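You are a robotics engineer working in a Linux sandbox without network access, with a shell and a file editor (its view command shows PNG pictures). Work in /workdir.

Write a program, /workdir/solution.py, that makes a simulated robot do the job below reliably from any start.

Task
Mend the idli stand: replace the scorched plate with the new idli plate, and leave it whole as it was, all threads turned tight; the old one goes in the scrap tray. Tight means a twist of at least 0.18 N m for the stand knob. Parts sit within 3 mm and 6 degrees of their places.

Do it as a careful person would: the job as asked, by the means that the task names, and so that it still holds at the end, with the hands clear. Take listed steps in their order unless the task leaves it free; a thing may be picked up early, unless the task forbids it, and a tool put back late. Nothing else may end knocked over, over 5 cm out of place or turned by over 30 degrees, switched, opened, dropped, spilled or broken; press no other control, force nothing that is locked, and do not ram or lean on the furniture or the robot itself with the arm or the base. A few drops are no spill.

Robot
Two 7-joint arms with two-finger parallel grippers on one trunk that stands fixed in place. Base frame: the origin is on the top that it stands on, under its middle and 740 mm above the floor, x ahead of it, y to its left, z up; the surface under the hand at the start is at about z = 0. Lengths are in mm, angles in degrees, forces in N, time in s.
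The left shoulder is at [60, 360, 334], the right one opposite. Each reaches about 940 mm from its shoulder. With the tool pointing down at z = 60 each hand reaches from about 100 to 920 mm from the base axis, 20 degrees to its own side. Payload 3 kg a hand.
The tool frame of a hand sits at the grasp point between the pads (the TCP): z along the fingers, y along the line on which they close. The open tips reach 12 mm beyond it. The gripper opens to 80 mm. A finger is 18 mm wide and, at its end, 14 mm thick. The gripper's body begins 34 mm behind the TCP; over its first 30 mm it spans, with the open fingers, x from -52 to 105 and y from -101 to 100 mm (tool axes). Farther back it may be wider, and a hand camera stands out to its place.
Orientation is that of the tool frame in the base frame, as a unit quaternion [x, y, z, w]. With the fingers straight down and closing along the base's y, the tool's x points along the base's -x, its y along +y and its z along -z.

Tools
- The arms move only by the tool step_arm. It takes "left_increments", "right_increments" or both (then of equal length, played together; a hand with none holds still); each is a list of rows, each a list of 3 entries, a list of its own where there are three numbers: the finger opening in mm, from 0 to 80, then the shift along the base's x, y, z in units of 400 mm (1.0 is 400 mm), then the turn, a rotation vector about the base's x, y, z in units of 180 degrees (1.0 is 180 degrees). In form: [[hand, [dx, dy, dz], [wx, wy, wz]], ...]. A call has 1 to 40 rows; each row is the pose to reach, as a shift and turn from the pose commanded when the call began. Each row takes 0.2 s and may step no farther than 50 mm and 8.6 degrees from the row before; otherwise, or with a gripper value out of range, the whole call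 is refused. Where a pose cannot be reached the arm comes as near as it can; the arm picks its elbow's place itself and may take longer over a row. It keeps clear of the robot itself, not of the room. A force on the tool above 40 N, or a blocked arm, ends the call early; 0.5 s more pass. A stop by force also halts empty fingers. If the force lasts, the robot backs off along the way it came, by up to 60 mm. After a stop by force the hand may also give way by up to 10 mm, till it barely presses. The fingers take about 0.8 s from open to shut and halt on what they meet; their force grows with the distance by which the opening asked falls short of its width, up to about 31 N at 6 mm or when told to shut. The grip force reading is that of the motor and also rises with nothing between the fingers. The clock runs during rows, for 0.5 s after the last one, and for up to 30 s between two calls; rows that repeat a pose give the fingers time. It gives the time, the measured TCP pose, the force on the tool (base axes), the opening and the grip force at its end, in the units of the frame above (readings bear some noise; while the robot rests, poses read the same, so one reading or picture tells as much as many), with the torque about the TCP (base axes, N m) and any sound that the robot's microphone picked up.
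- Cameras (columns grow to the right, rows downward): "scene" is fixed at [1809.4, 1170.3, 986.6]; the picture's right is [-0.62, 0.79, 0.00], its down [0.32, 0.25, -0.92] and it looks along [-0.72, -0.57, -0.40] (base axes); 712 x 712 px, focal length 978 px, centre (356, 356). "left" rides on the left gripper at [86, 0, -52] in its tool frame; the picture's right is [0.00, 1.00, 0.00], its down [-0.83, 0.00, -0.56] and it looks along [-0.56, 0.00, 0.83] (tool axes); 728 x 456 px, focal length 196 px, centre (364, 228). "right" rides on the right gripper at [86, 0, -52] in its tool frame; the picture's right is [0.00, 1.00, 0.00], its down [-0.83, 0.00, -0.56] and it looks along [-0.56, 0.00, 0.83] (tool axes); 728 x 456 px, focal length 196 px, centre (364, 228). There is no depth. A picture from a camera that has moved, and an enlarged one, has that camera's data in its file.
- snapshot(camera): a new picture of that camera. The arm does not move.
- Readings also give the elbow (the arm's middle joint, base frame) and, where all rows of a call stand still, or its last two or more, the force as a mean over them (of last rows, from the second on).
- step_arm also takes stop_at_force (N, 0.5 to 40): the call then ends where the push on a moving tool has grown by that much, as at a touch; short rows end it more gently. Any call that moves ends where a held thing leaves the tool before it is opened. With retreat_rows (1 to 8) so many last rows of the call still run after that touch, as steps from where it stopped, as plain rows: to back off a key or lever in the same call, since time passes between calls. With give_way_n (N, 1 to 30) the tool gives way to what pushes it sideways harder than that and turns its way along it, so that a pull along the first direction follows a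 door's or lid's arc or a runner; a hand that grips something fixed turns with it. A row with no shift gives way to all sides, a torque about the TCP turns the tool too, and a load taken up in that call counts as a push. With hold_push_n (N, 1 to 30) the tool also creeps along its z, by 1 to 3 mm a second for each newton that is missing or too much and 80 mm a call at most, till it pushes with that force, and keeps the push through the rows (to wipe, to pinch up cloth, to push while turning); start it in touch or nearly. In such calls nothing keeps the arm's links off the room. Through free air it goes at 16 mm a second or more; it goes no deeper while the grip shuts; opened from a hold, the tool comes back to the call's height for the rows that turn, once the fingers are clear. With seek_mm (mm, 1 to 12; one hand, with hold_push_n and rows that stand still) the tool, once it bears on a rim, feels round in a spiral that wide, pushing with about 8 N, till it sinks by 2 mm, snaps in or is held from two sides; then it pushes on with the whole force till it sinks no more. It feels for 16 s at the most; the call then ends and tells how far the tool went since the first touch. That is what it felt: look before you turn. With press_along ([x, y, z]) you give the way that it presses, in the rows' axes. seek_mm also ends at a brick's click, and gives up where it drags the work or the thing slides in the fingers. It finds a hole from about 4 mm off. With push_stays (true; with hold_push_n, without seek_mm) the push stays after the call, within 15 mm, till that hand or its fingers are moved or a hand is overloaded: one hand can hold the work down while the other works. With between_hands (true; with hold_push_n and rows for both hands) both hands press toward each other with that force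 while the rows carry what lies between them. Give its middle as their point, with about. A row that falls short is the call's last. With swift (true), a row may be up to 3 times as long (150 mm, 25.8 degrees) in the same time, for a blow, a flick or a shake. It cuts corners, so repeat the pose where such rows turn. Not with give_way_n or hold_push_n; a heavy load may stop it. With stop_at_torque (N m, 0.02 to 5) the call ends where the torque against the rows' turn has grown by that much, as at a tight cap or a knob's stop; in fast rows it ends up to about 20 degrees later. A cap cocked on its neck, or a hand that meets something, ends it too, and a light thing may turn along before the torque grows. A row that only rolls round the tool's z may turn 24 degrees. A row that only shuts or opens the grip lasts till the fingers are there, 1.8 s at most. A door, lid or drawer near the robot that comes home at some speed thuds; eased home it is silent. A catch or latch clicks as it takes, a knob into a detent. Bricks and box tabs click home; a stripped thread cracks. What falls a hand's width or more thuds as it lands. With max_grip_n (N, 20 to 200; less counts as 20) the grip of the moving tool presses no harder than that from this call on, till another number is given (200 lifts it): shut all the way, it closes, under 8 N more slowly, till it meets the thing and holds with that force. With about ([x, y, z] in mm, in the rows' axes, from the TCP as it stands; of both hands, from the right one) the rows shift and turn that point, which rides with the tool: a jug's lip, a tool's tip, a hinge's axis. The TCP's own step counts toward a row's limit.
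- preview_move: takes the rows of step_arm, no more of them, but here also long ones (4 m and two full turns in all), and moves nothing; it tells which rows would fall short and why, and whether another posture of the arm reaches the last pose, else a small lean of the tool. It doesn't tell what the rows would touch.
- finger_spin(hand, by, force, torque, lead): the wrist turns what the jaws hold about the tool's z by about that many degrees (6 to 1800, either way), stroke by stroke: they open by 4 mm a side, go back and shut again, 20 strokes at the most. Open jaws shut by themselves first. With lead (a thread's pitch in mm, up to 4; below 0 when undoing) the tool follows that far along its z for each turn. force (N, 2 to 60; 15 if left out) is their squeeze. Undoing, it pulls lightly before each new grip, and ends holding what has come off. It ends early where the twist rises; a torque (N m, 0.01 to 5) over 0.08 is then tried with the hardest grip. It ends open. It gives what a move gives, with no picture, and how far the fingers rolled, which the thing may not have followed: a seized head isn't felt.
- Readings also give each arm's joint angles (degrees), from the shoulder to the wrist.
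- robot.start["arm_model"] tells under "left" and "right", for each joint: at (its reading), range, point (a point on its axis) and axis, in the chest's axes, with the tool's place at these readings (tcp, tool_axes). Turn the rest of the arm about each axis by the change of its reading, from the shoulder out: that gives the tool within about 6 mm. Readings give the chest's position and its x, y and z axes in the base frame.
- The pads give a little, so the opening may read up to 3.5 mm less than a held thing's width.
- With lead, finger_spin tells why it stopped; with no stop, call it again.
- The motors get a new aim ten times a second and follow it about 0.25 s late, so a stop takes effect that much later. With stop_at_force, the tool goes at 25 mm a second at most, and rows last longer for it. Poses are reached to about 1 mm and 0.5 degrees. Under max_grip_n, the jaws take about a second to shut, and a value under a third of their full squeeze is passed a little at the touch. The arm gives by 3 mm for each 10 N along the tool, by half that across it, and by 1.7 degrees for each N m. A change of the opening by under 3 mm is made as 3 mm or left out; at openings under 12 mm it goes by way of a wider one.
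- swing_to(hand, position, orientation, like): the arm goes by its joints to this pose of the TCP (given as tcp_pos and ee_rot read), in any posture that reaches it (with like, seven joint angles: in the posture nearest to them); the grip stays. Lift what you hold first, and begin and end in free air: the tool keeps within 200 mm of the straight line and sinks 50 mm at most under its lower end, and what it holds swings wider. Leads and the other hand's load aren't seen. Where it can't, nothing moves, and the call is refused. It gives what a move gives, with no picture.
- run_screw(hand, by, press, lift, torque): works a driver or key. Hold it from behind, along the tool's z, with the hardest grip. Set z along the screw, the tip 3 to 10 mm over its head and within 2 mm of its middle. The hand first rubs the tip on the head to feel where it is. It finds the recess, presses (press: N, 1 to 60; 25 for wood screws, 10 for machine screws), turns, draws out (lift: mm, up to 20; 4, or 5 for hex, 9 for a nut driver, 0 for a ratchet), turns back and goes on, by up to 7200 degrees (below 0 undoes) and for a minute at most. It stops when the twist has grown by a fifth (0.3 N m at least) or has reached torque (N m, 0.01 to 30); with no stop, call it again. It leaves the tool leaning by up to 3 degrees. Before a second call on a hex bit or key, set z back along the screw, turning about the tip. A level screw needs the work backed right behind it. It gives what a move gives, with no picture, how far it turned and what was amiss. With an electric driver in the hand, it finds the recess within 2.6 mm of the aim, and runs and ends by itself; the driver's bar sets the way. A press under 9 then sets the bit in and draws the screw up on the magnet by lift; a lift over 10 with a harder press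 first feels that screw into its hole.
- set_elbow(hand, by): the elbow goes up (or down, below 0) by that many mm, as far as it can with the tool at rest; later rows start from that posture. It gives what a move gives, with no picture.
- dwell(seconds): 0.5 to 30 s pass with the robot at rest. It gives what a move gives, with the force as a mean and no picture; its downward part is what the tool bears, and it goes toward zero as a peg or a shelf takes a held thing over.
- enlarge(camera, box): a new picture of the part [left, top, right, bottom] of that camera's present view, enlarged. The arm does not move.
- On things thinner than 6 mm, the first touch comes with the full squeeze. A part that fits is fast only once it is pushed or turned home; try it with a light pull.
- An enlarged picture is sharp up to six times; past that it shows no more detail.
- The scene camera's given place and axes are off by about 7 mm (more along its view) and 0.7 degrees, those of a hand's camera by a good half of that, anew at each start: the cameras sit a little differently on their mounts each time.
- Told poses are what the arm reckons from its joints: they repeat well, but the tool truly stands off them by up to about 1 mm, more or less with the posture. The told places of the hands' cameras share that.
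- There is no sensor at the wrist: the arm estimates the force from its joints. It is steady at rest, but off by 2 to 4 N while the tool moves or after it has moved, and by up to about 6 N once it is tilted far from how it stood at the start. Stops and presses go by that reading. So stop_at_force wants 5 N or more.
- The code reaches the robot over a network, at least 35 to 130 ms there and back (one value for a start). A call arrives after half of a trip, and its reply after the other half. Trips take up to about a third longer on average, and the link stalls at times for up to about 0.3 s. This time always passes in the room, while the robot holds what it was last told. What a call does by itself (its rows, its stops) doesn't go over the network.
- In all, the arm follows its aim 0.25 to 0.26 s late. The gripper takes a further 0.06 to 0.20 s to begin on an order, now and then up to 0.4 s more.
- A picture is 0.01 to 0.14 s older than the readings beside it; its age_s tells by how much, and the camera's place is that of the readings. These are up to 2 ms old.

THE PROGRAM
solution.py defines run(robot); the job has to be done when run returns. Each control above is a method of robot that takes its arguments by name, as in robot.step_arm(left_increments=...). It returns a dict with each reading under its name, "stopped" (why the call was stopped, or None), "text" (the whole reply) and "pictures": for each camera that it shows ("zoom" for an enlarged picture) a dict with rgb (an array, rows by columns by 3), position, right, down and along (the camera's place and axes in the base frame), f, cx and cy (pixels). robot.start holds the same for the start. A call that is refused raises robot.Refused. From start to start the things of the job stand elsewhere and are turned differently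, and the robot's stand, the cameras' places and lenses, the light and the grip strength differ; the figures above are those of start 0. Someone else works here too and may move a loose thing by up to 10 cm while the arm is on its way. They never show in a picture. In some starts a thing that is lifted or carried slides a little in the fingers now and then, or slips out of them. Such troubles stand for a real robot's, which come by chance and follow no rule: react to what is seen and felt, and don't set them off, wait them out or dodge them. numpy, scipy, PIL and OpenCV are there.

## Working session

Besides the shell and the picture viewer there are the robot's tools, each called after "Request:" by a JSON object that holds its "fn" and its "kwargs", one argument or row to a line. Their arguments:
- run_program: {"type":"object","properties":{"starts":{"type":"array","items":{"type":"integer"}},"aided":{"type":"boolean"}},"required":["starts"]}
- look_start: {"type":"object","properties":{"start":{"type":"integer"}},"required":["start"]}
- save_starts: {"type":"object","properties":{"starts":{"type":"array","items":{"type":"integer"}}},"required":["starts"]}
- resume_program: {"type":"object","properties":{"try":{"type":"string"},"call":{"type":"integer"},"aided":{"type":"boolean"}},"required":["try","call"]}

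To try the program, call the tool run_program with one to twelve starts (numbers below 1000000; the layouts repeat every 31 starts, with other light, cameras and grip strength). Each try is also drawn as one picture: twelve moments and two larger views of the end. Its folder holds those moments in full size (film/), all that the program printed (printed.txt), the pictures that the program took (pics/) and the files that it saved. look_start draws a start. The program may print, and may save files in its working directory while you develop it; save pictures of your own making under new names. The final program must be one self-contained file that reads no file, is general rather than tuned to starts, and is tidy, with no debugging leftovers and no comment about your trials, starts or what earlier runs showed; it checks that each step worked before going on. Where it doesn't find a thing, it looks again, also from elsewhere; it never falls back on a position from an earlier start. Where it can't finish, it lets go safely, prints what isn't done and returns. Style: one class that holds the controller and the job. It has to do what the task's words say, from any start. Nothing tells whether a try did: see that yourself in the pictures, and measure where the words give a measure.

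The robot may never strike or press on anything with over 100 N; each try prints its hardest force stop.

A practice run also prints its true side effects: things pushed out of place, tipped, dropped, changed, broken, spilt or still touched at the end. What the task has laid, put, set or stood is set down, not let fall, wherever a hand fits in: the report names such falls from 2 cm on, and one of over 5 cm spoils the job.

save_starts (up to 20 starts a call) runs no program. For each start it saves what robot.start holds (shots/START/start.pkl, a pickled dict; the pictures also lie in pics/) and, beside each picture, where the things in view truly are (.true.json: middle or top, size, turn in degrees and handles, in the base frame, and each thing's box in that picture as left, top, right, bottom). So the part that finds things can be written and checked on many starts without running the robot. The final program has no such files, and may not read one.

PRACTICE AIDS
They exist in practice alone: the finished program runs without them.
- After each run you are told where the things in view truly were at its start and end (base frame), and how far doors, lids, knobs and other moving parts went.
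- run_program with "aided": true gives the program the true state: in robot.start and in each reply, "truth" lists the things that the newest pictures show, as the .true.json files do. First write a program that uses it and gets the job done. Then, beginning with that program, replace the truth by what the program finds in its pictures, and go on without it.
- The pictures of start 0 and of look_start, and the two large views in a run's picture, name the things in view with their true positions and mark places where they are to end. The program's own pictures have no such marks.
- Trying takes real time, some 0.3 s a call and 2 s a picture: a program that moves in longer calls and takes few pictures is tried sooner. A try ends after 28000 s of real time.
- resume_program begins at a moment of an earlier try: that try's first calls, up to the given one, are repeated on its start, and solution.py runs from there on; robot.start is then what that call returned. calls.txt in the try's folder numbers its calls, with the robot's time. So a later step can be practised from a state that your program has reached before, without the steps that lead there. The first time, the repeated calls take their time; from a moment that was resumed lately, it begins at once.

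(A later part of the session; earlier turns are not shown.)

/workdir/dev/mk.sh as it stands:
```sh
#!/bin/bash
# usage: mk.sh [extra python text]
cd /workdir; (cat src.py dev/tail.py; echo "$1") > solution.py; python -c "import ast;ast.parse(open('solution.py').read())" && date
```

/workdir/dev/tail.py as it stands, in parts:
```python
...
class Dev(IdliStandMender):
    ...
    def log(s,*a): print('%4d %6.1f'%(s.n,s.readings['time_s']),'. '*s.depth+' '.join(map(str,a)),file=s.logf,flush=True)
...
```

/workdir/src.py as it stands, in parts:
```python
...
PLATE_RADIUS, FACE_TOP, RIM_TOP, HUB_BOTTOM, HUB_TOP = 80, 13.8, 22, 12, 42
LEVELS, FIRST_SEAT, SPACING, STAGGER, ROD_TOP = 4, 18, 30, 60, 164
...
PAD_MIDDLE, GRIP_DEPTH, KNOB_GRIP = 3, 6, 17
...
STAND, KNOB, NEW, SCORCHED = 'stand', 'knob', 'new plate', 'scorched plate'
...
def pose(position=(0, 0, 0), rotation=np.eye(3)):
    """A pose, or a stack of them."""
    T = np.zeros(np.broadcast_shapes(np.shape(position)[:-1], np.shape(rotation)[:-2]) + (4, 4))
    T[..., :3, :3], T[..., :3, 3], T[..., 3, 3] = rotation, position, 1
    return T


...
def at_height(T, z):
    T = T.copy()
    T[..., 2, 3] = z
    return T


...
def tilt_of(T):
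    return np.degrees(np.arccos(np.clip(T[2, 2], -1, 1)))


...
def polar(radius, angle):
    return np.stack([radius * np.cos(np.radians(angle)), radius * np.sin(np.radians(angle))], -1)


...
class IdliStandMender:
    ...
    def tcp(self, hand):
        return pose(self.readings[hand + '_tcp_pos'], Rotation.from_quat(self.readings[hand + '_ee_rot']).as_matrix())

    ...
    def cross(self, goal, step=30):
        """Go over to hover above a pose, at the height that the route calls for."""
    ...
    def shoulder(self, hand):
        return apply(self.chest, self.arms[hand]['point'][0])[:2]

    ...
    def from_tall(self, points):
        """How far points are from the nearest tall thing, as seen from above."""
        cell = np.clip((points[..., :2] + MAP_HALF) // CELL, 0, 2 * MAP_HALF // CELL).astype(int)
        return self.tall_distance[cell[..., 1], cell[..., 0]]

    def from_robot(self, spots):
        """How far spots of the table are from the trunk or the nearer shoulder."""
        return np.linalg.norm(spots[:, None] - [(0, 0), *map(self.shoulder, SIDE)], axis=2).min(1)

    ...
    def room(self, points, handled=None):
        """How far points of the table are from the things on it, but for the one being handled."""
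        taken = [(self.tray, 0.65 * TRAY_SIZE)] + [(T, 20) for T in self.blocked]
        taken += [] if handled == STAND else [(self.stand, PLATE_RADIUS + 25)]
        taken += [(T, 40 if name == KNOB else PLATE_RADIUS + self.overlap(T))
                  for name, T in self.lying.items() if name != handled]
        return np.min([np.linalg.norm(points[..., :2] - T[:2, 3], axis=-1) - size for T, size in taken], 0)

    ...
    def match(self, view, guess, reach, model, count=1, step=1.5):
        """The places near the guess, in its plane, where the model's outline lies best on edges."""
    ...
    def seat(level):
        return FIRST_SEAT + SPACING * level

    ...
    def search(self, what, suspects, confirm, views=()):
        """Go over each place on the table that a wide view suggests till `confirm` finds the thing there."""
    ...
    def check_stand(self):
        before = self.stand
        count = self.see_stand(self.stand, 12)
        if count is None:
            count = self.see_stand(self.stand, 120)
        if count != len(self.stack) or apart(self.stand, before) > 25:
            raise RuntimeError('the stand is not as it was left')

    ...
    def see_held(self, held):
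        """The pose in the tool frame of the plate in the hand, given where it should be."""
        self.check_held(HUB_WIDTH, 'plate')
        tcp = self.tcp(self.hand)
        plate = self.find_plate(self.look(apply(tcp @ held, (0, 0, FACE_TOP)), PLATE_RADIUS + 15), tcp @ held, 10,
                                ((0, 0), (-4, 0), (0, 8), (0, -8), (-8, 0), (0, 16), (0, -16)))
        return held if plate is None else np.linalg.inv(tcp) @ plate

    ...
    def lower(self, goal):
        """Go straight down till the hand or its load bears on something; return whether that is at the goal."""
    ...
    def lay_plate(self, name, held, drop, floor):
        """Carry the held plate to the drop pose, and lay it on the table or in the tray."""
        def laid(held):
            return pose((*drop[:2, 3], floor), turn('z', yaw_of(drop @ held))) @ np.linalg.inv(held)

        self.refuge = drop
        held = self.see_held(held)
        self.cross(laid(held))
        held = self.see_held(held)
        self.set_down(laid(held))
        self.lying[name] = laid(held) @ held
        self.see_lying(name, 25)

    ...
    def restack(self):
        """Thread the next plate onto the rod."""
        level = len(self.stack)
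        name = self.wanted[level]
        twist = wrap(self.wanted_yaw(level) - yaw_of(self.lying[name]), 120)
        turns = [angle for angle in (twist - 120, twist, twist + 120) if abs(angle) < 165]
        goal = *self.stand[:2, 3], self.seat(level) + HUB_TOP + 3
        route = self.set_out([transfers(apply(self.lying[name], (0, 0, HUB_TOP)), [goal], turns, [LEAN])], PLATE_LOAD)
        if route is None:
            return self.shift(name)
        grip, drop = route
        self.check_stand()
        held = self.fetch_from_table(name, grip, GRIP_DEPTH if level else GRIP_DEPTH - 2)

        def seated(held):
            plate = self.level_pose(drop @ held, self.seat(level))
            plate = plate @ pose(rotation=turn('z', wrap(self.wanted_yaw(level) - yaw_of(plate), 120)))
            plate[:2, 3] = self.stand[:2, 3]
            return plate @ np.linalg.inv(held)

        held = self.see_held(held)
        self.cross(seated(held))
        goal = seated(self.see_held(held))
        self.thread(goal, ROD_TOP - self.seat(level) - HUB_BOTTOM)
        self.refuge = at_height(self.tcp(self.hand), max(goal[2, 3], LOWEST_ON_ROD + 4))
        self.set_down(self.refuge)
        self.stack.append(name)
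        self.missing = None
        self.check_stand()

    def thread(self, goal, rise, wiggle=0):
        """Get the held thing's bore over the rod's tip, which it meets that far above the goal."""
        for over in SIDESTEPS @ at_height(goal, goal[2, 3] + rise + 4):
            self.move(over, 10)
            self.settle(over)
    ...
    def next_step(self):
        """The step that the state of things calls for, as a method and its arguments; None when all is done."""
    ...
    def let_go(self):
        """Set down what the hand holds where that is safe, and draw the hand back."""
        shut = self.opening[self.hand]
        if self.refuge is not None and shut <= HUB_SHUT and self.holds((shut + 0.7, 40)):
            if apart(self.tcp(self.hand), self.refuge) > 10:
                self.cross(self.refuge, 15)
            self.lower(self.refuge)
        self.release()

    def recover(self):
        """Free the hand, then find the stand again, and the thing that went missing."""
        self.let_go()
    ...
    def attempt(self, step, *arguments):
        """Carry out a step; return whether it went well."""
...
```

Request:
{"fn": "run_program", "kwargs": {
  "starts": [2,3,4,8,10,12,14,16,18,23,27,29],
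  "aided": true
}}

```text
start 2: the program ran to its end; ended at 992 s after 695 calls; force stops 0; side effects: none; picture: runs/077_start2/film.png
truly, at the start (base frame, mm): idli stand foot middle [322.0, -223.0, 82.0], turned 70.0 degrees; idli plate middle [260.0, -318.0, 24.0], turned 115.0 degrees; idli plate middle [321.0, -223.0, 69.0], turned 130.0 degrees; idli plate middle [322.0, -223.0, 99.0], turned 70.0 degrees; idli plate middle [322.0, -222.0, 129.0], turned 130.0 degrees; stand knob middle [322.0, -223.0, 163.0], turned 70.0 degrees; scorched plate middle [321.0, -223.0, 39.0], turned 69.0 degrees; scrap top [188.0, 70.0, 4.0], turned 88.0 degrees
truly, at the end (base frame, mm): idli stand foot middle [322.0, -224.0, 82.0], turned 77.0 degrees; idli plate middle [258.0, -321.0, 21.0], turned 113.0 degrees; idli plate middle [340.0, 249.0, 21.0], turned -139.0 degrees; idli plate middle [120.0, -651.0, 21.0], turned 72.0 degrees; idli plate middle [280.0, -560.0, 21.0], turned 135.0 degrees; stand knob middle [369.0, -21.0, 13.0], turned 160.0 degrees; scorched plate middle [190.0, 69.0, 25.0], turned 16.0 degrees; scrap top [190.0, 72.0, 4.0], turned 88.0 degrees; scrap tray middle [190.0, 72.0, 14.0], turned 88.0 degrees
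shift: something is under what the left hand is setting down
shift: something is under what the left hand is setting down
all trials done

start 3: the program ran to its end; ended at 1022 s after 710 calls; force stops 0; side effects: none; picture: runs/077_start3/film.png
truly, at the start (base frame, mm): idli stand foot middle [369.0, 232.0, 82.0], turned -36.0 degrees; idli plate middle [245.0, 368.0, 21.0], turned -78.0 degrees; idli plate middle [369.0, 232.0, 69.0], turned 24.0 degrees; idli plate middle [368.0, 232.0, 99.0], turned -36.0 degrees; idli plate middle [369.0, 232.0, 129.0], turned 24.0 degrees; stand knob middle [369.0, 232.0, 163.0], turned -36.0 degrees; scorched plate middle [369.0, 232.0, 39.0], turned -36.0 degrees; scrap top [270.0, -13.0, 4.0], turned -89.0 degrees; idli stand leaflet middle [660.0, 242.0, 133.0], turned -85.0 degrees; scrap tray middle [270.0, -13.0, 14.0], turned -89.0 degrees
truly, at the end (base frame, mm): idli stand foot middle [367.0, 232.0, 82.0], turned -33.0 degrees; idli plate middle [245.0, 368.0, 21.0], turned -78.0 degrees; idli plate middle [480.0, -130.0, 21.0], turned 30.0 degrees; idli plate middle [252.0, 569.0, 21.0], turned -15.0 degrees; idli plate middle [401.0, 460.0, 21.0], turned 27.0 degrees; stand knob middle [481.0, 50.0, 13.0], turned 57.0 degrees; scorched plate middle [272.0, 1.0, 25.0], turned -15.0 degrees; scrap top [272.0, 3.0, 4.0], turned -89.0 degrees; scrap tray middle [272.0, 3.0, 14.0], turned -89.0 degrees
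shift: the left hand stopped in row 6 (left hand): the held thing left the tool; the commanded pose is now the measured one
all trials done

start 4: the program ran to its end; ended at 899 s after 636 calls; force stops 0; side effects: none; picture: runs/077_start4/film.png
truly, at the start (base frame, mm): idli plate middle [252.0, -2.0, 21.0], turned -107.0 degrees; idli plate middle [132.0, -186.0, 69.0], turned -36.0 degrees; idli plate middle [132.0, -185.0, 99.0], turned -95.0 degrees; idli plate middle [133.0, -186.0, 129.0], turned -35.0 degrees; stand knob middle [132.0, -186.0, 163.0], turned -95.0 degrees; scorched plate middle [132.0, -186.0, 39.0], turned -95.0 degrees; scrap top [311.0, -436.0, 4.0], turned -119.0 degrees; idli stand leaflet middle [648.0, -247.0, 133.0], turned -83.0 degrees; scrap tray middle [311.0, -436.0, 14.0], turned -119.0 degrees
truly, at the end (base frame, mm): idli stand foot middle [133.0, -186.0, 82.0], turned -90.0 degrees; idli plate middle [252.0, -2.0, 21.0], turned -107.0 degrees; idli plate middle [420.0, 231.0, 21.0], turned -30.0 degrees; idli plate middle [240.0, 180.0, 21.0], turned -120.0 degrees; idli plate middle [431.0, 50.0, 21.0], turned -30.0 degrees; stand knob middle [300.0, -150.0, 13.0], turned -42.0 degrees; scorched plate middle [310.0, -437.0, 25.0], turned -121.0 degrees; scrap top [309.0, -437.0, 4.0], turned -119.0 degrees; scrap tray middle [309.0, -437.0, 14.0], turned -119.0 degrees
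shift: something is under what the right hand is setting down
all trials done

start 8: the program ran to its end; ended at 1006 s after 728 calls; force stops 0; side effects: none; picture: runs/077_start8/film.png
truly, at the start (base frame, mm): idli stand foot middle [359.0, 176.0, 82.0], turned 21.0 degrees; idli plate middle [242.0, 323.0, 21.0], turned -115.0 degrees; idli plate middle [360.0, 177.0, 69.0], turned 86.0 degrees; idli plate middle [360.0, 177.0, 99.0], turned 27.0 degrees; idli plate middle [359.0, 177.0, 129.0], turned 87.0 degrees; stand knob middle [359.0, 176.0, 163.0], turned 14.0 degrees; scorched plate middle [359.0, 177.0, 39.0], turned 33.0 degrees; scrap top [298.0, -146.0, 4.0], turned -106.0 degrees; idli stand leaflet middle [653.0, 180.0, 133.0], turned -87.0 degrees; scrap tray middle [298.0, -146.0, 14.0], turned -106.0 degrees
truly, at the end (base frame, mm): idli stand foot middle [360.0, 179.0, 82.0], turned 30.0 degrees; idli plate middle [242.0, 323.0, 21.0], turned -115.0 degrees; idli plate middle [459.0, 590.0, 21.0], turned 156.0 degrees; idli plate middle [399.0, 411.0, 21.0], turned 105.0 degrees; stand knob middle [461.0, 1.0, 13.0], turned 104.0 degrees; scorched plate middle [298.0, -151.0, 25.0], turned 31.0 degrees; scrap top [298.0, -151.0, 4.0], turned -108.0 degrees; scrap tray middle [298.0, -151.0, 14.0], turned -108.0 degrees
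unstack: something is under what the left hand is setting down
shift: the left hand stopped in row 4 (left hand): the held thing left the tool; the commanded pose is now the measured one
all trials done

start 10: the program ran to its end; ended at 939 s after 669 calls; force stops 0; side effects: none; picture: runs/077_start10/film.png
truly, at the start (base frame, mm): idli stand foot middle [270.0, 24.0, 82.0], turned -108.0 degrees; idli plate middle [414.0, 283.0, 21.0], turned -101.0 degrees; idli plate middle [270.0, 24.0, 69.0], turned -48.0 degrees; idli plate middle [271.0, 25.0, 99.0], turned -108.0 degrees; idli plate middle [271.0, 24.0, 129.0], turned -48.0 degrees; stand knob middle [270.0, 24.0, 163.0], turned -108.0 degrees; scorched plate middle [270.0, 24.0, 39.0], turned -108.0 degrees; scrap top [259.0, -218.0, 4.0], turned -103.0 degrees; idli stand leaflet middle [655.0, -40.0, 133.0], turned -84.0 degrees
truly, at the end (base frame, mm): idli stand foot middle [272.0, 25.0, 82.0], turned -107.0 degrees; idli plate middle [414.0, 283.0, 21.0], turned -101.0 degrees; idli plate middle [520.0, 429.0, 21.0], turned -47.0 degrees; idli plate middle [330.0, 449.0, 21.0], turned -76.0 degrees; idli plate middle [480.0, -311.0, 21.0], turned -47.0 degrees; stand knob middle [459.0, -81.0, 13.0], turned -20.0 degrees; scorched plate middle [269.0, -228.0, 25.0], turned -105.0 degrees; scrap top [268.0, -228.0, 4.0], turned -104.0 degrees; scrap tray middle [268.0, -228.0, 14.0], turned -104.0 degrees
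unstack: something is under what the left hand is setting down
all trials done

start 12: the program ran to its end; ended at 675 s after 458 calls; force stops 0; side effects: is old is still touched; picture: runs/077_start12/film.png
truly, at the start (base frame, mm): idli stand foot middle [394.0, 87.0, 82.0], turned -44.0 degrees; idli plate middle [359.0, 315.0, 21.0], turned -98.0 degrees; idli plate middle [394.0, 87.0, 69.0], turned 16.0 degrees; idli plate middle [394.0, 87.0, 99.0], turned -44.0 degrees; idli plate middle [395.0, 88.0, 129.0], turned 16.0 degrees; stand knob middle [394.0, 87.0, 163.0], turned -44.0 degrees; scorched plate middle [394.0, 87.0, 39.0], turned -44.0 degrees; scrap top [386.0, -179.0, 4.0], turned -88.0 degrees; idli stand leaflet middle [648.0, 62.0, 133.0], turned -98.0 degrees; scrap tray middle [386.0, -179.0, 14.0], turned -88.0 degrees
truly, at the end (base frame, mm): idli stand foot middle [393.0, 88.0, 82.0], turned -31.0 degrees; idli plate middle [359.0, 315.0, 21.0], turned -98.0 degrees; idli plate middle [391.0, 499.0, 21.0], turned 29.0 degrees; idli plate middle [191.0, 170.0, 21.0], turned -1.0 degrees; idli plate middle [211.0, -11.0, 21.0], turned 29.0 degrees; stand knob middle [490.0, 380.0, 13.0], turned 43.0 degrees; scorched plate middle [433.0, -192.0, 200.0], turned -31.0 degrees; scrap top [385.0, -177.0, 4.0], turned -88.0 degrees; scrap tray middle [385.0, -177.0, 14.0], turned -88.0 degrees; idli stand leaflet middle [648.0, 62.0, 133.0], turned -98.0 degrees
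shift: the left hand fell short of its goal
recover: the left hand fell short of its goal
recover: the left hand fell short of its goal
recover: the left hand fell short of its goal
recover: the left hand fell short of its goal
recover: the left hand fell short of its goal
recover: the left hand fell short of its goal
recover: the left hand fell short of its goal
recover: the left hand fell short of its goal
recover: the left hand fell short of its goal
recover: the left hand fell short of its goal
recover: the left hand fell short of its goal
recover: the left hand fell short of its goal
recover: the left hand fell short of its goal
recover: the left hand fell short of its goal
too many troubles

start 14: the program ran to its end; ended at 977 s after 686 calls; force stops 0; side effects: none; picture: runs/077_start14/film.png
truly, at the start (base frame, mm): idli stand foot middle [327.0, 170.0, 82.0], turned -68.0 degrees; idli plate middle [243.0, 323.0, 21.0], turned -89.0 degrees; idli plate middle [327.0, 170.0, 69.0], turned -8.0 degrees; idli plate middle [327.0, 170.0, 99.0], turned -68.0 degrees; idli plate middle [327.0, 170.0, 129.0], turned -8.0 degrees; stand knob middle [327.0, 170.0, 163.0], turned -68.0 degrees; scorched plate middle [327.0, 170.0, 39.0], turned -68.0 degrees; scrap top [330.0, -95.0, 4.0], turned -95.0 degrees; idli stand leaflet middle [608.0, -22.0, 133.0], turned -75.0 degrees; scrap tray middle [330.0, -95.0, 14.0], turned -95.0 degrees
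truly, at the end (base frame, mm): idli stand foot middle [329.0, 170.0, 82.0], turned -66.0 degrees; idli plate middle [243.0, 323.0, 21.0], turned -89.0 degrees; idli plate middle [120.0, 160.0, 21.0], turned -1.0 degrees; idli plate middle [250.0, 620.0, 21.0], turned 25.0 degrees; idli plate middle [349.0, 469.0, 21.0], turned 85.0 degrees; stand knob middle [440.0, 339.0, 13.0], turned 18.0 degrees; scorched plate middle [330.0, -92.0, 25.0], turned -61.0 degrees; scrap top [329.0, -91.0, 4.0], turned -95.0 degrees; scrap tray middle [329.0, -91.0, 14.0], turned -95.0 degrees; idli stand leaflet middle [608.0, -22.0, 133.0], turned -75.0 degrees
shift: something is under what the left hand is setting down
all trials done

start 16: the program ran to its end; ended at 979 s after 684 calls; force stops 0; side effects: none; picture: runs/077_start16/film.png
truly, at the start (base frame, mm): idli stand foot middle [329.0, 85.0, 82.0], turned -77.0 degrees; idli plate middle [230.0, 220.0, 21.0], turned -83.0 degrees; idli plate middle [329.0, 85.0, 69.0], turned -17.0 degrees; idli plate middle [329.0, 86.0, 99.0], turned -77.0 degrees; idli plate middle [329.0, 86.0, 129.0], turned -17.0 degrees; stand knob middle [329.0, 85.0, 163.0], turned -77.0 degrees; scorched plate middle [329.0, 85.0, 39.0], turned -77.0 degrees; scrap top [353.0, -223.0, 4.0], turned -56.0 degrees; idli stand leaflet middle [575.0, 177.0, 133.0], turned -99.0 degrees; scrap tray middle [353.0, -223.0, 14.0], turned -56.0 degrees
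truly, at the end (base frame, mm): idli stand foot middle [328.0, 86.0, 82.0], turned -74.0 degrees; idli plate middle [230.0, 220.0, 21.0], turned -83.0 degrees; idli plate middle [181.0, -60.0, 21.0], turned -15.0 degrees; idli plate middle [341.0, 430.0, 21.0], turned 46.0 degrees; stand knob middle [370.0, 290.0, 13.0], turned 8.0 degrees; scorched plate middle [350.0, -222.0, 25.0], turned -105.0 degrees; scrap top [348.0, -220.0, 4.0], turned -56.0 degrees; scrap tray middle [348.0, -220.0, 14.0], turned -56.0 degrees
shift: something is under what the left hand is setting down
all trials done

start 18: the program ran to its end; ended at 976 s after 697 calls; force stops 0; side effects: none; picture: runs/077_start18/film.png
truly, at the start (base frame, mm): idli stand foot middle [226.0, -209.0, 82.0], turned 76.0 degrees; idli plate middle [272.0, -361.0, 21.0], turned 71.0 degrees; idli plate middle [226.0, -209.0, 69.0], turned 136.0 degrees; idli plate middle [226.0, -209.0, 99.0], turned 76.0 degrees; idli plate middle [225.0, -209.0, 129.0], turned 136.0 degrees; stand knob middle [226.0, -209.0, 163.0], turned 76.0 degrees; scorched plate middle [226.0, -209.0, 39.0], turned 76.0 degrees; scrap top [299.0, 118.0, 4.0], turned 71.0 degrees; scrap tray middle [299.0, 118.0, 14.0], turned 71.0 degrees
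truly, at the end (base frame, mm): idli stand foot middle [224.0, -210.0, 82.0], turned 80.0 degrees; idli plate middle [272.0, -361.0, 21.0], turned 71.0 degrees; idli plate middle [260.0, -561.0, 21.0], turned 109.0 degrees; idli plate middle [430.0, -471.0, 21.0], turned 78.0 degrees; idli plate middle [429.0, -251.0, 21.0], turned 81.0 degrees; stand knob middle [350.0, -89.0, 13.0], turned 167.0 degrees; scorched plate middle [299.0, 119.0, 25.0], turned 91.0 degrees; scrap top [299.0, 118.0, 4.0], turned 71.0 degrees; scrap tray middle [299.0, 118.0, 14.0], turned 71.0 degrees
unstack: something is under what the right hand is setting down
shift: something is under what the left hand is setting down
all trials done

start 23: the program ran to its end; ended at 967 s after 697 calls; force stops 0; side effects: none; picture: runs/077_start23/film.png
truly, at the start (base frame, mm): idli stand foot middle [363.0, 197.0, 82.0], turned -41.0 degrees; idli plate middle [292.0, 335.0, 21.0], turned -70.0 degrees; idli plate middle [363.0, 197.0, 69.0], turned 19.0 degrees; idli plate middle [363.0, 197.0, 99.0], turned -41.0 degrees; idli plate middle [363.0, 197.0, 129.0], turned 19.0 degrees; stand knob middle [363.0, 197.0, 163.0], turned -41.0 degrees; scorched plate middle [363.0, 197.0, 39.0], turned -41.0 degrees; scrap top [377.0, -65.0, 4.0], turned -107.0 degrees; idli stand leaflet middle [666.0, 215.0, 133.0], turned -95.0 degrees; scrap tray middle [377.0, -65.0, 14.0], turned -107.0 degrees
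truly, at the end (base frame, mm): idli stand foot middle [364.0, 199.0, 82.0], turned -29.0 degrees; idli plate middle [292.0, 335.0, 21.0], turned -70.0 degrees; idli plate middle [421.0, 649.0, 21.0], turned 35.0 degrees; idli plate middle [270.0, 549.0, 21.0], turned 1.0 degrees; idli plate middle [439.0, 469.0, 21.0], turned 31.0 degrees; stand knob middle [240.0, 79.0, 13.0], turned 46.0 degrees; scorched plate middle [380.0, -69.0, 25.0], turned -15.0 degrees; scrap top [379.0, -67.0, 4.0], turned -107.0 degrees; scrap tray middle [379.0, -67.0, 14.0], turned -107.0 degrees
unstack: something is under what the left hand is setting down
all trials done

start 27: the program ran to its end; ended at 1006 s after 689 calls; force stops 0; side effects: none; picture: runs/077_start27/film.png
truly, at the start (base frame, mm): idli stand foot middle [225.0, 187.0, 82.0], turned -98.0 degrees; idli plate middle [315.0, 406.0, 21.0], turned -75.0 degrees; idli plate middle [225.0, 187.0, 69.0], turned -38.0 degrees; idli plate middle [225.0, 187.0, 99.0], turned -98.0 degrees; idli plate middle [226.0, 187.0, 129.0], turned -38.0 degrees; stand knob middle [225.0, 187.0, 163.0], turned -98.0 degrees; scorched plate middle [225.0, 187.0, 39.0], turned -98.0 degrees; scrap top [268.0, -116.0, 4.0], turned -95.0 degrees; idli stand leaflet middle [632.0, 131.0, 133.0], turned -103.0 degrees; scrap tray middle [268.0, -116.0, 14.0], turned -95.0 degrees
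truly, at the end (base frame, mm): idli stand foot middle [226.0, 188.0, 82.0], turned -92.0 degrees; idli plate middle [315.0, 406.0, 21.0], turned -75.0 degrees; idli plate middle [431.0, 260.0, 21.0], turned 28.0 degrees; idli plate middle [451.0, 531.0, 21.0], turned -31.0 degrees; stand knob middle [390.0, 71.0, 13.0], turned -7.0 degrees; scorched plate middle [271.0, -119.0, 25.0], turned -105.0 degrees; scrap top [269.0, -118.0, 4.0], turned -96.0 degrees; scrap tray middle [269.0, -118.0, 14.0], turned -96.0 degrees
shift: something is under what the left hand is setting down
all trials done

start 29: the program ran to its end; ended at 1073 s after 717 calls; force stops 0; side effects: none; picture: runs/077_start29/film.png
truly, at the start (base frame, mm): idli stand foot middle [249.0, 240.0, 82.0], turned -38.0 degrees; idli plate middle [226.0, 408.0, 21.0], turned -71.0 degrees; idli plate middle [250.0, 240.0, 69.0], turned 22.0 degrees; idli plate middle [249.0, 240.0, 99.0], turned -38.0 degrees; idli plate middle [250.0, 240.0, 129.0], turned 22.0 degrees; stand knob middle [249.0, 240.0, 163.0], turned -38.0 degrees; scorched plate middle [249.0, 240.0, 39.0], turned -38.0 degrees; idli stand leaflet middle [607.0, 179.0, 133.0], turned -86.0 degrees; scrap tray middle [255.0, -83.0, 14.0], turned -62.0 degrees
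truly, at the end (base frame, mm): idli stand foot middle [249.0, 242.0, 82.0], turned -30.0 degrees; idli plate middle [226.0, 408.0, 21.0], turned -71.0 degrees; idli plate middle [461.0, -200.0, 21.0], turned 1.0 degrees; idli plate middle [140.0, 630.0, 21.0], turned 31.0 degrees; idli plate middle [310.0, 570.0, 21.0], turned 30.0 degrees; stand knob middle [401.0, 160.0, 13.0], turned 48.0 degrees; scorched plate middle [245.0, -67.0, 25.0], turned -21.0 degrees; scrap top [243.0, -63.0, 4.0], turned -61.0 degrees; scrap tray middle [243.0, -63.0, 14.0], turned -61.0 degrees
shift: something is under what the left hand is setting down
all trials done
```

```bash
cd /workdir && grep -v "TRUTH \|twist\|see_knob" runs/077_start12/log.txt | awk '/INJECT/{f=1} f' | head -52 | cut -c1-250; grep -l "fell short" runs/*/printed.txt | tr '\n' ' '
```

```text
 355  552.8 . INJECT 42 [-25.  34.]
 356  552.8 . see_held l -> <-31.0 -1.0 38.2 y-167.5 t137.8> q0.74 <392.9 89.8 170.7 y-1.1 t0.1>
 359  557.6 . see_held l -> <-31.5 -0.8 38.2 y-167.6 t137.8> q0.72 <361.4 -143.4 170.2 y-1.6 t0.4>
 361  565.2 . STOP step_arm left [359.1, -144.0, 64.3] F [3.2, 1.0, -3.3] M [0.08, -0.05, -0.05] w 20.1 stopped in row 4 (left hand): the force on the tool changed by as much as was asked; the commanded pose now li {}
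 362  566.6 . STOP step_arm left [358.8, -144.5, 63.2] F [3.5, 0.6, -2.6] M [0.11, 0.09, -0.1] w 20.1 stopped in row 3 (left hand): the force on the tool changed by as much as was asked; the commanded pose now li {}
 367  572.3 . see_lying l scorched plate 25 -> <361.4 -139.3 9.3 y-1.1 t6.7> q0.93
 368  572.3 > shift scorched plate
 374  580.6 . set_out l -> (<362.5 -144.1 51.0 y-60.0 t138.0>,<361.2 -143.0 43.0 y-60.0 t138.0>) [ 58  42   2  71  -1 108   0]
 381  588.8 . set_out l -> (<362.5 -144.1 51.0 y-180.0 t138.0>,<384.9 -177.3 43.0 y-180.0 t138.0>) [ 62  18   4 118 -64  44 -67]
 384  590.8 . see_lying l scorched plate 110 -> <361.3 -139.5 9.5 y-1.1 t6.8> q0.89
 387  593.4 . see_lying l scorched plate 20 -> <361.3 -139.5 9.5 y-1.1 t6.8> q0.88
 395  602.3 . close_on l scorched plate (18,24) -> None <360.4 -143.3 47.6 y179.9 t138.9> 21.5 32.2
 399  607.3 . see_held l -> <-24.1 -0.5 29.9 y-179.4 t137.5> q0.71 <361.7 -138.5 181.7 y-1.0 t0.2>
 402  609.7 . see_held l -> <-24.2 -0.6 29.8 y-179.3 t137.6> q0.71 <384.7 -177.4 181.6 y-0.8 t0.1>
 404  617.8 . STOP step_arm left [382.5, -178.0, 42.2] F [4.1, 1.1, -2.0] M [0.02, 0.04, -0.34] w 21.5 stopped in row 7 (left hand): the force on the tool changed by as much as was asked; the commanded pose now li {}
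 409  624.3 . see_lying l scorched plate 25 -> <384.4 -176.8 3.9 y-0.8 t0.2> q0.95
 410  624.3 > inspect
 415  630.9 . see_stand l -> 0 <392.2 90.6 0.0 y-0.0 t0.0> False q1.00
 419  637.5 . see_lying l scorched plate 110 -> <383.5 -176.7 4.2 y-0.9 t0.2> q0.87
 421  637.5 > shift scorched plate
 425  645.1 . set_out l -> (<383.5 -176.8 46.2 y-90.0 t138.0>,<384.4 -174.7 43.0 y-90.0 t138.0>) [ 80  50 -26  64  -2 106 -33]
 429  647.0 . see_lying l scorched plate 110 -> <383.8 -177.0 4.3 y-0.8 t0.2> q0.88
 432  649.9 . see_lying l scorched plate 20 -> <384.0 -177.2 4.1 y-0.9 t0.2> q0.92
 439  658.0 . close_on l scorched plate (18,24) -> None <384.1 -179.8 42.6 y-90.0 t137.8> 21.5 31.7
 442  662.9 . INJECT 80 [ 72. -34.]
 443  662.9 . see_held l -> <-24.3 -0.9 30.3 y-88.9 t137.9> q0.67 <383.4 -177.4 181.2 y-1.0 t0.3>
 444  662.9 . EXTRA {'left hand out of reach, approached as far as the arm can': 'row 3 (row 3: the arm is stretched; short by 10.0 mm and 0.0 degrees)'}
 444  664.3 . ! shift RuntimeError('the left hand fell short of its goal') at ['shift', 'lay', 'lay_plate', 'cross', 'move'] <422.7 -198.2 220.1 y-90.1 t138.2> 21.5
 444  664.3 > recover
 445  664.3 . EXTRA {'left hand out of reach, approached as far as the arm can': 'row 1 (row 1: the arm is stretched; short by 5.0 mm and 0.0 degrees)'}
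 445  665.1 . ! recover RuntimeError('the left hand fell short of its goal') at ['recover', 'let_go', 'cross', 'move'] <422.6 -198.0 219.7 y-90.0 t138.1> 21.5
 445  665.1 > recover
 446  665.1 . EXTRA {'left hand out of reach, approached as far as the arm can': 'row 1 (row 1: the arm is stretched; short by 4.0 mm and 0.0 degrees)'}
 446  665.8 . ! recover RuntimeError('the left hand fell short of its goal') at ['recover', 'let_go', 'cross', 'move'] <424.0 -197.1 219.4 y-90.0 t138.1> 21.5
 446  665.8 > recover
 447  665.8 . EXTRA {'left hand out of reach, approached as far as the arm can': 'row 1 (row 1: the arm is stretched; short by 5.0 mm and 0.0 degrees)'}
 447  666.6 . ! recover RuntimeError('the left hand fell short of its goal') at ['recover', 'let_go', 'cross', 'move'] <425.0 -196.7 218.9 y-90.0 t138.1> 21.5
 447  666.6 > recover
 448  666.6 . EXTRA {'left hand out of reach, approached as far as the arm can': 'row 1 (row 1: the arm is stretched; short by 4.0 mm and 0.0 degrees)'}
 448  667.3 . ! recover RuntimeError('the left hand fell short of its goal') at ['recover', 'let_go', 'cross', 'move'] <426.1 -196.4 219.4 y-90.0 t138.1> 21.5
 448  667.3 > recover
 449  667.3 . EXTRA {'left hand out of reach, approached as far as the arm can': 'row 1 (row 1: the arm is stretched; short by 4.0 mm and 0.0 degrees)'}
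 449  668.1 . ! recover RuntimeError('the left hand fell short of its goal') at ['recover', 'let_go', 'cross', 'move'] <427.3 -195.8 218.8 y-90.0 t138.1> 21.5
 449  668.1 > recover
 450  668.1 . EXTRA {'left hand out of reach, approached as far as the arm can': 'row 1 (row 1: the arm is stretched; short by 4.0 mm and 0.0 degrees)'}
 450  668.9 . ! recover RuntimeError('the left hand fell short of its goal') at ['recover', 'let_go', 'cross', 'move'] <428.2 -195.2 218.5 y-90.0 t138.1> 21.5
 450  668.9 > recover
 451  668.9 . EXTRA {'left hand out of reach, approached as far as the arm can': 'row 1 (row 1: the arm is stretched; short by 4.0 mm and 0.0 degrees)'}
 451  669.6 . ! recover RuntimeError('the left hand fell short of its goal') at ['recover', 'let_go', 'cross', 'move'] <429.1 -194.9 218.3 y-90.0 t138.1> 21.5
 451  669.6 > recover
 452  669.6 . EXTRA {'left hand out of reach, approached as far as the arm can': 'row 1 (row 1: the arm is stretched; short by 4.0 mm and 0.0 degrees)'}
 452  670.4 . ! recover RuntimeError('the left hand fell short of its goal') at ['recover', 'let_go', 'cross', 'move'] <429.5 -195.4 218.3 y-90.2 t138.2> 21.5
runs/023_start6/printed.txt runs/023_start8/printed.txt runs/024_start4/printed.txt runs/033_start74/printed.txt runs/037_start96/printed.txt runs/037_start97/printed.txt runs/059_start220/printed.txt runs/069_start339/printed.txt runs/076_start23/printed.txt runs/077_start12/printed.txt 
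```

```bash
cd /workdir && cat > dev/p62.py <<'E'
s=open('src.py').read()
def rep(a,b):
    global s
    assert s.count(a)==1,(s.count(a),a); s=s.replace(a,b)
rep('''                self.cross(self.refuge, 15)
            self.lower(self.refuge)
''','''                try:
                    self.cross(self.refuge, 15)
                finally:  # if the hand does not get there, the next try goes down from where it is
                    self.refuge = at_height(self.tcp(self.hand), self.refuge[2, 3])
            self.lower(self.refuge)
''')
open('src.py','w').write(s)
E
python3 dev/p62.py; for r in 033 037 044 045 046 047 049 051 058 061 069 075; do for d in runs/${r}_*; do grep -v "^Done" $d/printed.txt | cut -c1-75 | sed "s/left\|right/X/g; s/plate [1-4]/plate N/; s/row [0-9]*/row N/" | uniq | sed "s#\$# @${d#runs/}#"; done; done | awk -F' @' '{c[$1]++; w[$1]=w[$1]" "$2} END{for(k in c) print c[k]"\t"k"\t"substr(w[k],1,110)}' | sort -rn | head -50; cat dev/hook_watch.py dev/hook_w3.py | head -60
```

```text
17	restack: the plate N is not where it was	 033_start66 037_start91 044_start94 045_start111 045_start114 046_start137 047_start203 049_start222 049_star
15	restack: the X hand stopped in row N (X hand): the held thing X th	 033_start82 037_start109 044_start123 044_start94 044_start94 045_start103 046_start110 047_start210 047_star
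8	put knob on: the fingers missed the knob	 044_start102 044_start106 047_start210 051_start228 058_start312 061_start329 069_start343 075_start346
6	Not done: the scorched plate is not in the scrap tray; the new plate is not	 033_start90 037_start90 037_start97 044_start95 045_start108 051_start255
5	restack: the new plate is not where it was	 037_start105 044_start123 047_start207 051_start250 058_start316
5	put knob on: the X hand stopped in row N (X hand): the held thing l	 033_start65 037_start87 045_start110 047_start201 058_start316
4	restack: the X hand stopped in row N (X hand): the held thing X t	 044_start94 051_start227 058_start320 069_start335
4	Not done: the knob has not been screwed on tight; the work has not been loo	 033_start65 045_start110 058_start316 069_start339
3	unstack: something lies where it meant to set down	 046_start126 046_start141 069_start339
3	unstack: something is under what the X hand is setting down	 051_start255 051_start255 051_start255
3	unstack: something is in the way of the X hand	 051_start255 051_start255 051_start255
3	restack: the fingers missed the plate N	 033_start75 037_start107 047_start208
3	put back: the stand is not as it was X	 051_start230 061_start323 061_start329
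3	loosen: the stand is not as it was X	 051_start230 061_start323 075_start354
2	unstack: the X hand stopped in row N (X hand): the held thing X th	 069_start336 075_start349
2	unstack: the X hand stopped in row N (X hand): the held thing X t	 051_start255 069_start339
2	tighten: the knob does not come tight	 037_start96 069_start339
2	shift: the new plate is not where it was	 033_start75 046_start137
2	shift: something is in the way of the X hand	 044_start121 044_start90
2	restack: the new plate has been moved	 045_start115 047_start202
2	restack: the X hand stopped in row N (X hand): the held thing X 	 051_start228 069_start343
2	recover: the X hand fell short of its goal	 037_start96 037_start97
2	put knob on: the X hand stopped in row N (X hand): the held thing lef	 047_start204 058_start310
2	loosen: the X hand fell short of its goal	 037_start97 069_start339
1	unstack: the table has no room X	 044_start95
1	unstack: the plate has slipped out	 051_start255
1	unstack: the fingers missed the hub	 045_start108
1	unstack: the X hand stopped in row N (X hand): the held thing X 	 045_start104
1	unstack: the X hand fell short of its goal	 033_start74
1	unstack: no arm has a clear way to a bare spot	 033_start90
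1	tighten: the fingers missed the knob	 069_start339
1	tighten: the X hand fell short of its goal	 069_start339
1	tighten: no arm has room to turn the knob	 069_start339
1	take knob off: the X hand stopped in row N (X hand): the held thing l	 045_start103
1	shift: something is under what the X hand is setting down	 045_start108
1	shift: no arm has a clear way to a bare spot	 037_start90
1	restack: the stand is not as it was X	 046_start139
1	restack: the plate has slipped out	 045_start93
1	restack: the plate N has been moved	 033_start75
1	restack: the fingers missed the new plate	 051_start227
1	restack: something is under what the X hand is setting down	 075_start355
1	restack: something is in the way of the X hand	 047_start202
1	put knob on: the X hand stopped in row N (X hand): the held thing 	 058_start318
1	park: the X hand fell short of its goal	 037_start97
1	park: the X arm cannot get out of the way	 037_start91
1	X knob: the knob has been moved	 045_start110
1	X knob: no arm has a clear way to the fallen knob	 033_start65
def HOOK(d):
    call=d.call
    def c(control,**k):
        r=call(control,**k)
        if d.twist_reached and control!='dwell':
            T=d.robot.snapshot(camera='scene')['truth']
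            d.log('W',control,_fmt(d.tcp(d.hand)),np.round(d.readings[d.hand+'_joint angles']).astype(int),d.readings[d.hand+'_wrist_force'],[(t['centre'],t['yaw']) for t in T if 'foot' in t['name']])
        return r
    d.call=c; d.mend()
RESUME='/workdir/runs/062_start329/state_731.pkl'
def watch(d):
    call=d.call
    def c(control,**k):
        r=call(control,**k)
        T=d.robot.snapshot(camera=d.hand)['truth']
        print('W',control,_fmt(d.tcp(d.hand)),d.readings[d.hand+'_wrist_force'],d.readings[d.hand+'_moment'],d.readings[d.hand+'_gripper_width'],[(t['centre'],t['yaw'],t.get('tilt')) for t in T if 'knob' in t['name']])
        return r
    d.call=c
    d.hand='right'; d.opening[d.hand]=0
    d.call('dwell',seconds=0.5)
def HOOK(d):
    watch(d)
    d.robot.enlarge(camera='right',box=[284,300,444,400])
    for w in (33,38,44):
        d.set_fingers(w); d.robot.enlarge(camera='right',box=[284,300,444,400])
    d.robot.enlarge(camera='scene',box=[200,200,500,500])
```

```bash
cd /workdir && cat runs/046_start139/printed.txt; grep -v "twist\|see_knob" runs/046_start139/log.txt | grep -B22 -A12 "! restack" | cut -c1-260 | head -70; echo; echo "--- jumps of the stand between consecutive looks (>8 mm), all logged runs"; python3 - <<'E'
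import glob,re,numpy as np
n=0
for f in sorted(glob.glob('runs/0[3-7]*_start*/log.txt')):
    last=None; step=''; n+=1
    for l in open(f):
        m=re.match(r'\s*\d+\s+\S+ > (\w+)',l)
        if m: prev,step=step,m.group(1)
        m=re.search(r'see_stand . -> (\d) <(\S+) (\S+) ',l)
        if m:
            p=np.array([float(m.group(2)),float(m.group(3))])
            if last is not None and np.linalg.norm(p-last)>12 and step not in('survey',): print(f[5:-8],l.split()[0],prev,step,round(np.linalg.norm(p-last)),end=' | ')
            last=p
print('\n',n,'logs')
E
```

```text
restack: the stand is not as it was left
Done: the stand is mended, its knob tightened with about 0.42 N m.
 300  484.5 > unstack
 306  495.1 . set_out l -> (<333.4 159.6 90.0 y45.0 t138.0>,<650.0 290.0 39.0 y75.0 t138.0>) [  2  24  -7 105  44  74  48]
 310  499.8 . see_stand l -> 2 <333.0 159.1 48.2 y-28.2 t0.4> False q0.52
 320  512.1 . grip_top l -> None <334.4 161.5 86.4 y44.9 t137.8> 21.4 34.2
 323  520.2 . see_held l -> <-24.0 0.9 30.1 y67.4 t138.1> q0.66 <332.8 160.4 181.5 y-27.8 t0.3>
 326  526.7 . see_held l -> <-24.6 0.8 30.1 y67.3 t138.1> q0.65 <649.7 290.5 181.4 y2.0 t0.0>
 328  535.0 . STOP step_arm left [651.8, 291.5, 38.4] F [2.1, -0.1, 2.4] M [0.03, 0.17, -0.2] w 21.4 stopped in row 7 (left hand): the force on the tool changed by as much as was asked; the commanded pose now li {}
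 333  541.8 . see_lying l plate 2 25 -> <650.6 289.0 -0.3 y2.8 t0.2> q0.51
 334  541.8 TRUTH stand foot [333, 159, 82] y-120 t0 | idli plate [412, 223, 21] y-100 t0 | idli plate [651, 289, 21] y-27 t0 | idli plate [510, 449, 21] y-119 t0 | idli plate [330, 460, 21] y-59 t0 | stand knob [399, -19, 13] y-44 t0 | ched plate [333, 160, 3
 334  541.8 > unstack
 340  549.9 . set_out l -> (<333.0 159.2 60.0 y-45.0 t138.0>,<192.0 -126.5 43.0 y-45.0 t138.0>) [ 54  24  16 103  10  92  23]
 344  554.6 . see_stand l -> 1 <333.0 160.5 17.3 y27.4 t0.1> True q0.78
 354  567.9 . grip_top l -> None <333.7 159.6 65.7 y-45.4 t138.1> 20.9 33.6
 357  577.0 . see_held l -> <-31.8 0.5 36.6 y-67.3 t138.1> q0.63 <333.3 160.5 172.0 y27.3 t0.1>
 360  583.3 . see_held l -> <-31.4 0.8 36.5 y-67.4 t138.1> q0.67 <187.5 -125.0 171.4 y27.7 t0.1>
 362  591.1 . STOP step_arm left [187.7, -125.4, 51.8] F [2.6, 1.1, 3.5] M [-0.26, -0.06, 0.1] w 20.9 stopped in row 7 (left hand): the force on the tool changed by as much as was asked; the commanded pose now li {}
 367  597.8 . see_lying l scorched plate 25 -> <187.3 -124.5 3.5 y27.3 t0.0> q0.69
 368  597.8 TRUTH stand foot [333, 160, 82] y-120 t0 | idli plate [412, 223, 21] y-100 t0 | idli plate [651, 289, 21] y-27 t0 | idli plate [510, 449, 21] y-119 t0 | idli plate [330, 460, 21] y-59 t0 | stand knob [399, -19, 13] y-44 t0 | ched plate [187, -125, 
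 368  597.8 > restack
 374  605.2 . set_out l -> (<412.1 219.5 48.6 y-0.0 t138.0>,<333.0 160.5 63.0 y-29.3 t138.0>) [ 22   0  12 136   3  86   4]
 375  605.2 . see_stand l -> None <333.0 160.5 17.3 y27.4 t0.1> True q0.11
 376  605.2 . see_stand l -> None <333.0 160.5 17.3 y27.4 t0.1> True q0.11
 376  605.2 . ! restack RuntimeError('the stand is not as it was left') at ['restack', 'check_stand'] <332.5 160.7 219.8 y-29.3 t138.1> 79.6
 376  605.2 > recover
 385  619.8 . see_stand l -> 0 <333.5 161.5 0.0 y-0.0 t0.0> False q0.47
 386  619.8 TRUTH stand foot [333, 160, 82] y-120 t0 | idli plate [412, 223, 21] y-100 t0 | idli plate [651, 289, 21] y-27 t0 | idli plate [510, 449, 21] y-119 t0 | idli plate [330, 460, 21] y-59 t0 | stand knob [399, -19, 13] y-44 t0 | ched plate [187, -125, 
 386  619.8 > restack
 390  624.4 . set_out l -> (<412.1 219.5 48.6 y-0.0 t138.0>,<333.5 161.5 63.0 y-29.3 t138.0>) [ 21   0  13 136   3  86   3]
 391  624.4 . see_stand l -> None <333.5 161.5 0.0 y-0.0 t0.0> False q0.09
 392  624.4 . see_stand l -> 0 <333.6 162.0 0.0 y-0.0 t0.0> False q0.45
 395  630.5 . see_lying l new plate 110 -> <412.2 222.9 -1.3 y-70.4 t1.1> q0.45
 398  634.3 . see_lying l new plate 20 -> <411.8 223.4 -0.5 y-70.3 t0.2> q0.52
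 406  643.3 . close_on l new plate (19,24) -> None <413.4 223.9 40.6 y0.3 t138.2> 21.2 34.1
 410  648.3 . see_held l -> <-25.9 0.8 31.3 y64.5 t138.3> q0.65 <411.1 224.5 179.2 y-70.1 t0.3>
 413  651.4 . see_held l -> <-25.7 0.6 31.3 y64.5 t138.1> q0.71 <333.9 162.0 179.5 y-88.1 t0.4>

--- jumps of the stand between consecutive looks (>8 mm), all logged runs
033_start75 120 shift recover 23 | 045_start108 405 shift recover 182 | 054_start230 128 shift loosen 33 | 054_start255 434 unstack recover 137 | 062_start323 139 shift loosen 26 | 062_start323 833 tighten put_back 25 | 064_start329 757  put_back 41 | 074_start337 358 survey loosen 45 | 074_start337 1108 tighten put_back 51 | 
 136 logs
```

```bash
cd /workdir && cat > dev/p63.py <<'E'
s=open('src.py').read()
def rep(a,b):
    global s
    assert s.count(a)==1,(s.count(a),a); s=s.replace(a,b)
rep('''        goal = seated(self.see_held(held))
        self.thread(goal, ROD_TOP - self.seat(level) - HUB_BOTTOM)
''','''        held = self.see_held(held)
        goal = seated(held)
        self.thread(goal, ROD_TOP - self.seat(level) - HUB_BOTTOM)
        if tilt_of(np.linalg.inv(held) @ self.see_held(held)) > 4:
            raise RuntimeError('the rod has met the plate beside its bore')
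''')
rep('''        self.stack.append(name)
        self.missing = None
        self.check_stand()
''','''        self.stack.append(name)
        try:
            self.check_stand()
        except RuntimeError:
            self.stack.pop()
            raise
        self.missing = None
''')
open('src.py','w').write(s)
E
python3 dev/p63.py; cat > dev/hook_stand.py <<'E'
def HOOK(d):
    rng=np.random.default_rng(int(abs(d.readings['left_tcp_pos'][0]*7+d.readings['left_tcp_pos'][1]*131)))
    todo=list(rng.permutation([18,28,40,55,72,100]))[:3]
    d.armed=True; d.in_restack=False
    base=Dev.fetch_from_table
    def fetch(s,name,grip,depth):
        r=base(s,name,grip,depth)
        if s.armed and depth!=GRIP_DEPTH:
            s.armed=False; rr=todo.pop(0)
            for _ in range(80):
                off=polar(rr,rng.uniform(0,360)); p=s.stand[:2,3]+off
                if s.from_robot(p[None])[0]>200 and np.linalg.norm(p-s.shoulder(s.hand))<max(480,np.linalg.norm(s.stand[:2,3]-s.shoulder(s.hand))) and s.from_tall(np.r_[p,0])>130 and s.room(p,STAND)>70: break
            s.log('INJECT',rr,off.round(0)); print('inject',rr)
            s.stand=pose((*p,0))
        return r
    Dev.fetch_from_table=fetch
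    troubles,step=0,d.next_step()
    for _ in range(70):
        if troubles>12: print('too many troubles'); break
        if d.attempt(*step):
            if SCORCHED in d.lying and len(d.stack)==1 and not d.armed and todo:
                d.armed=True; step=(d.unstack,)
            elif SCORCHED in d.lying and len(d.stack)==2: print('all trials done'); break
            else: step=d.next_step()
        else: troubles,step=troubles+1,(d.recover,)
E
dev/mk.sh "$(cat dev/hook_stand.py)"
```

```text
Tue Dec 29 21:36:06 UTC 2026
```

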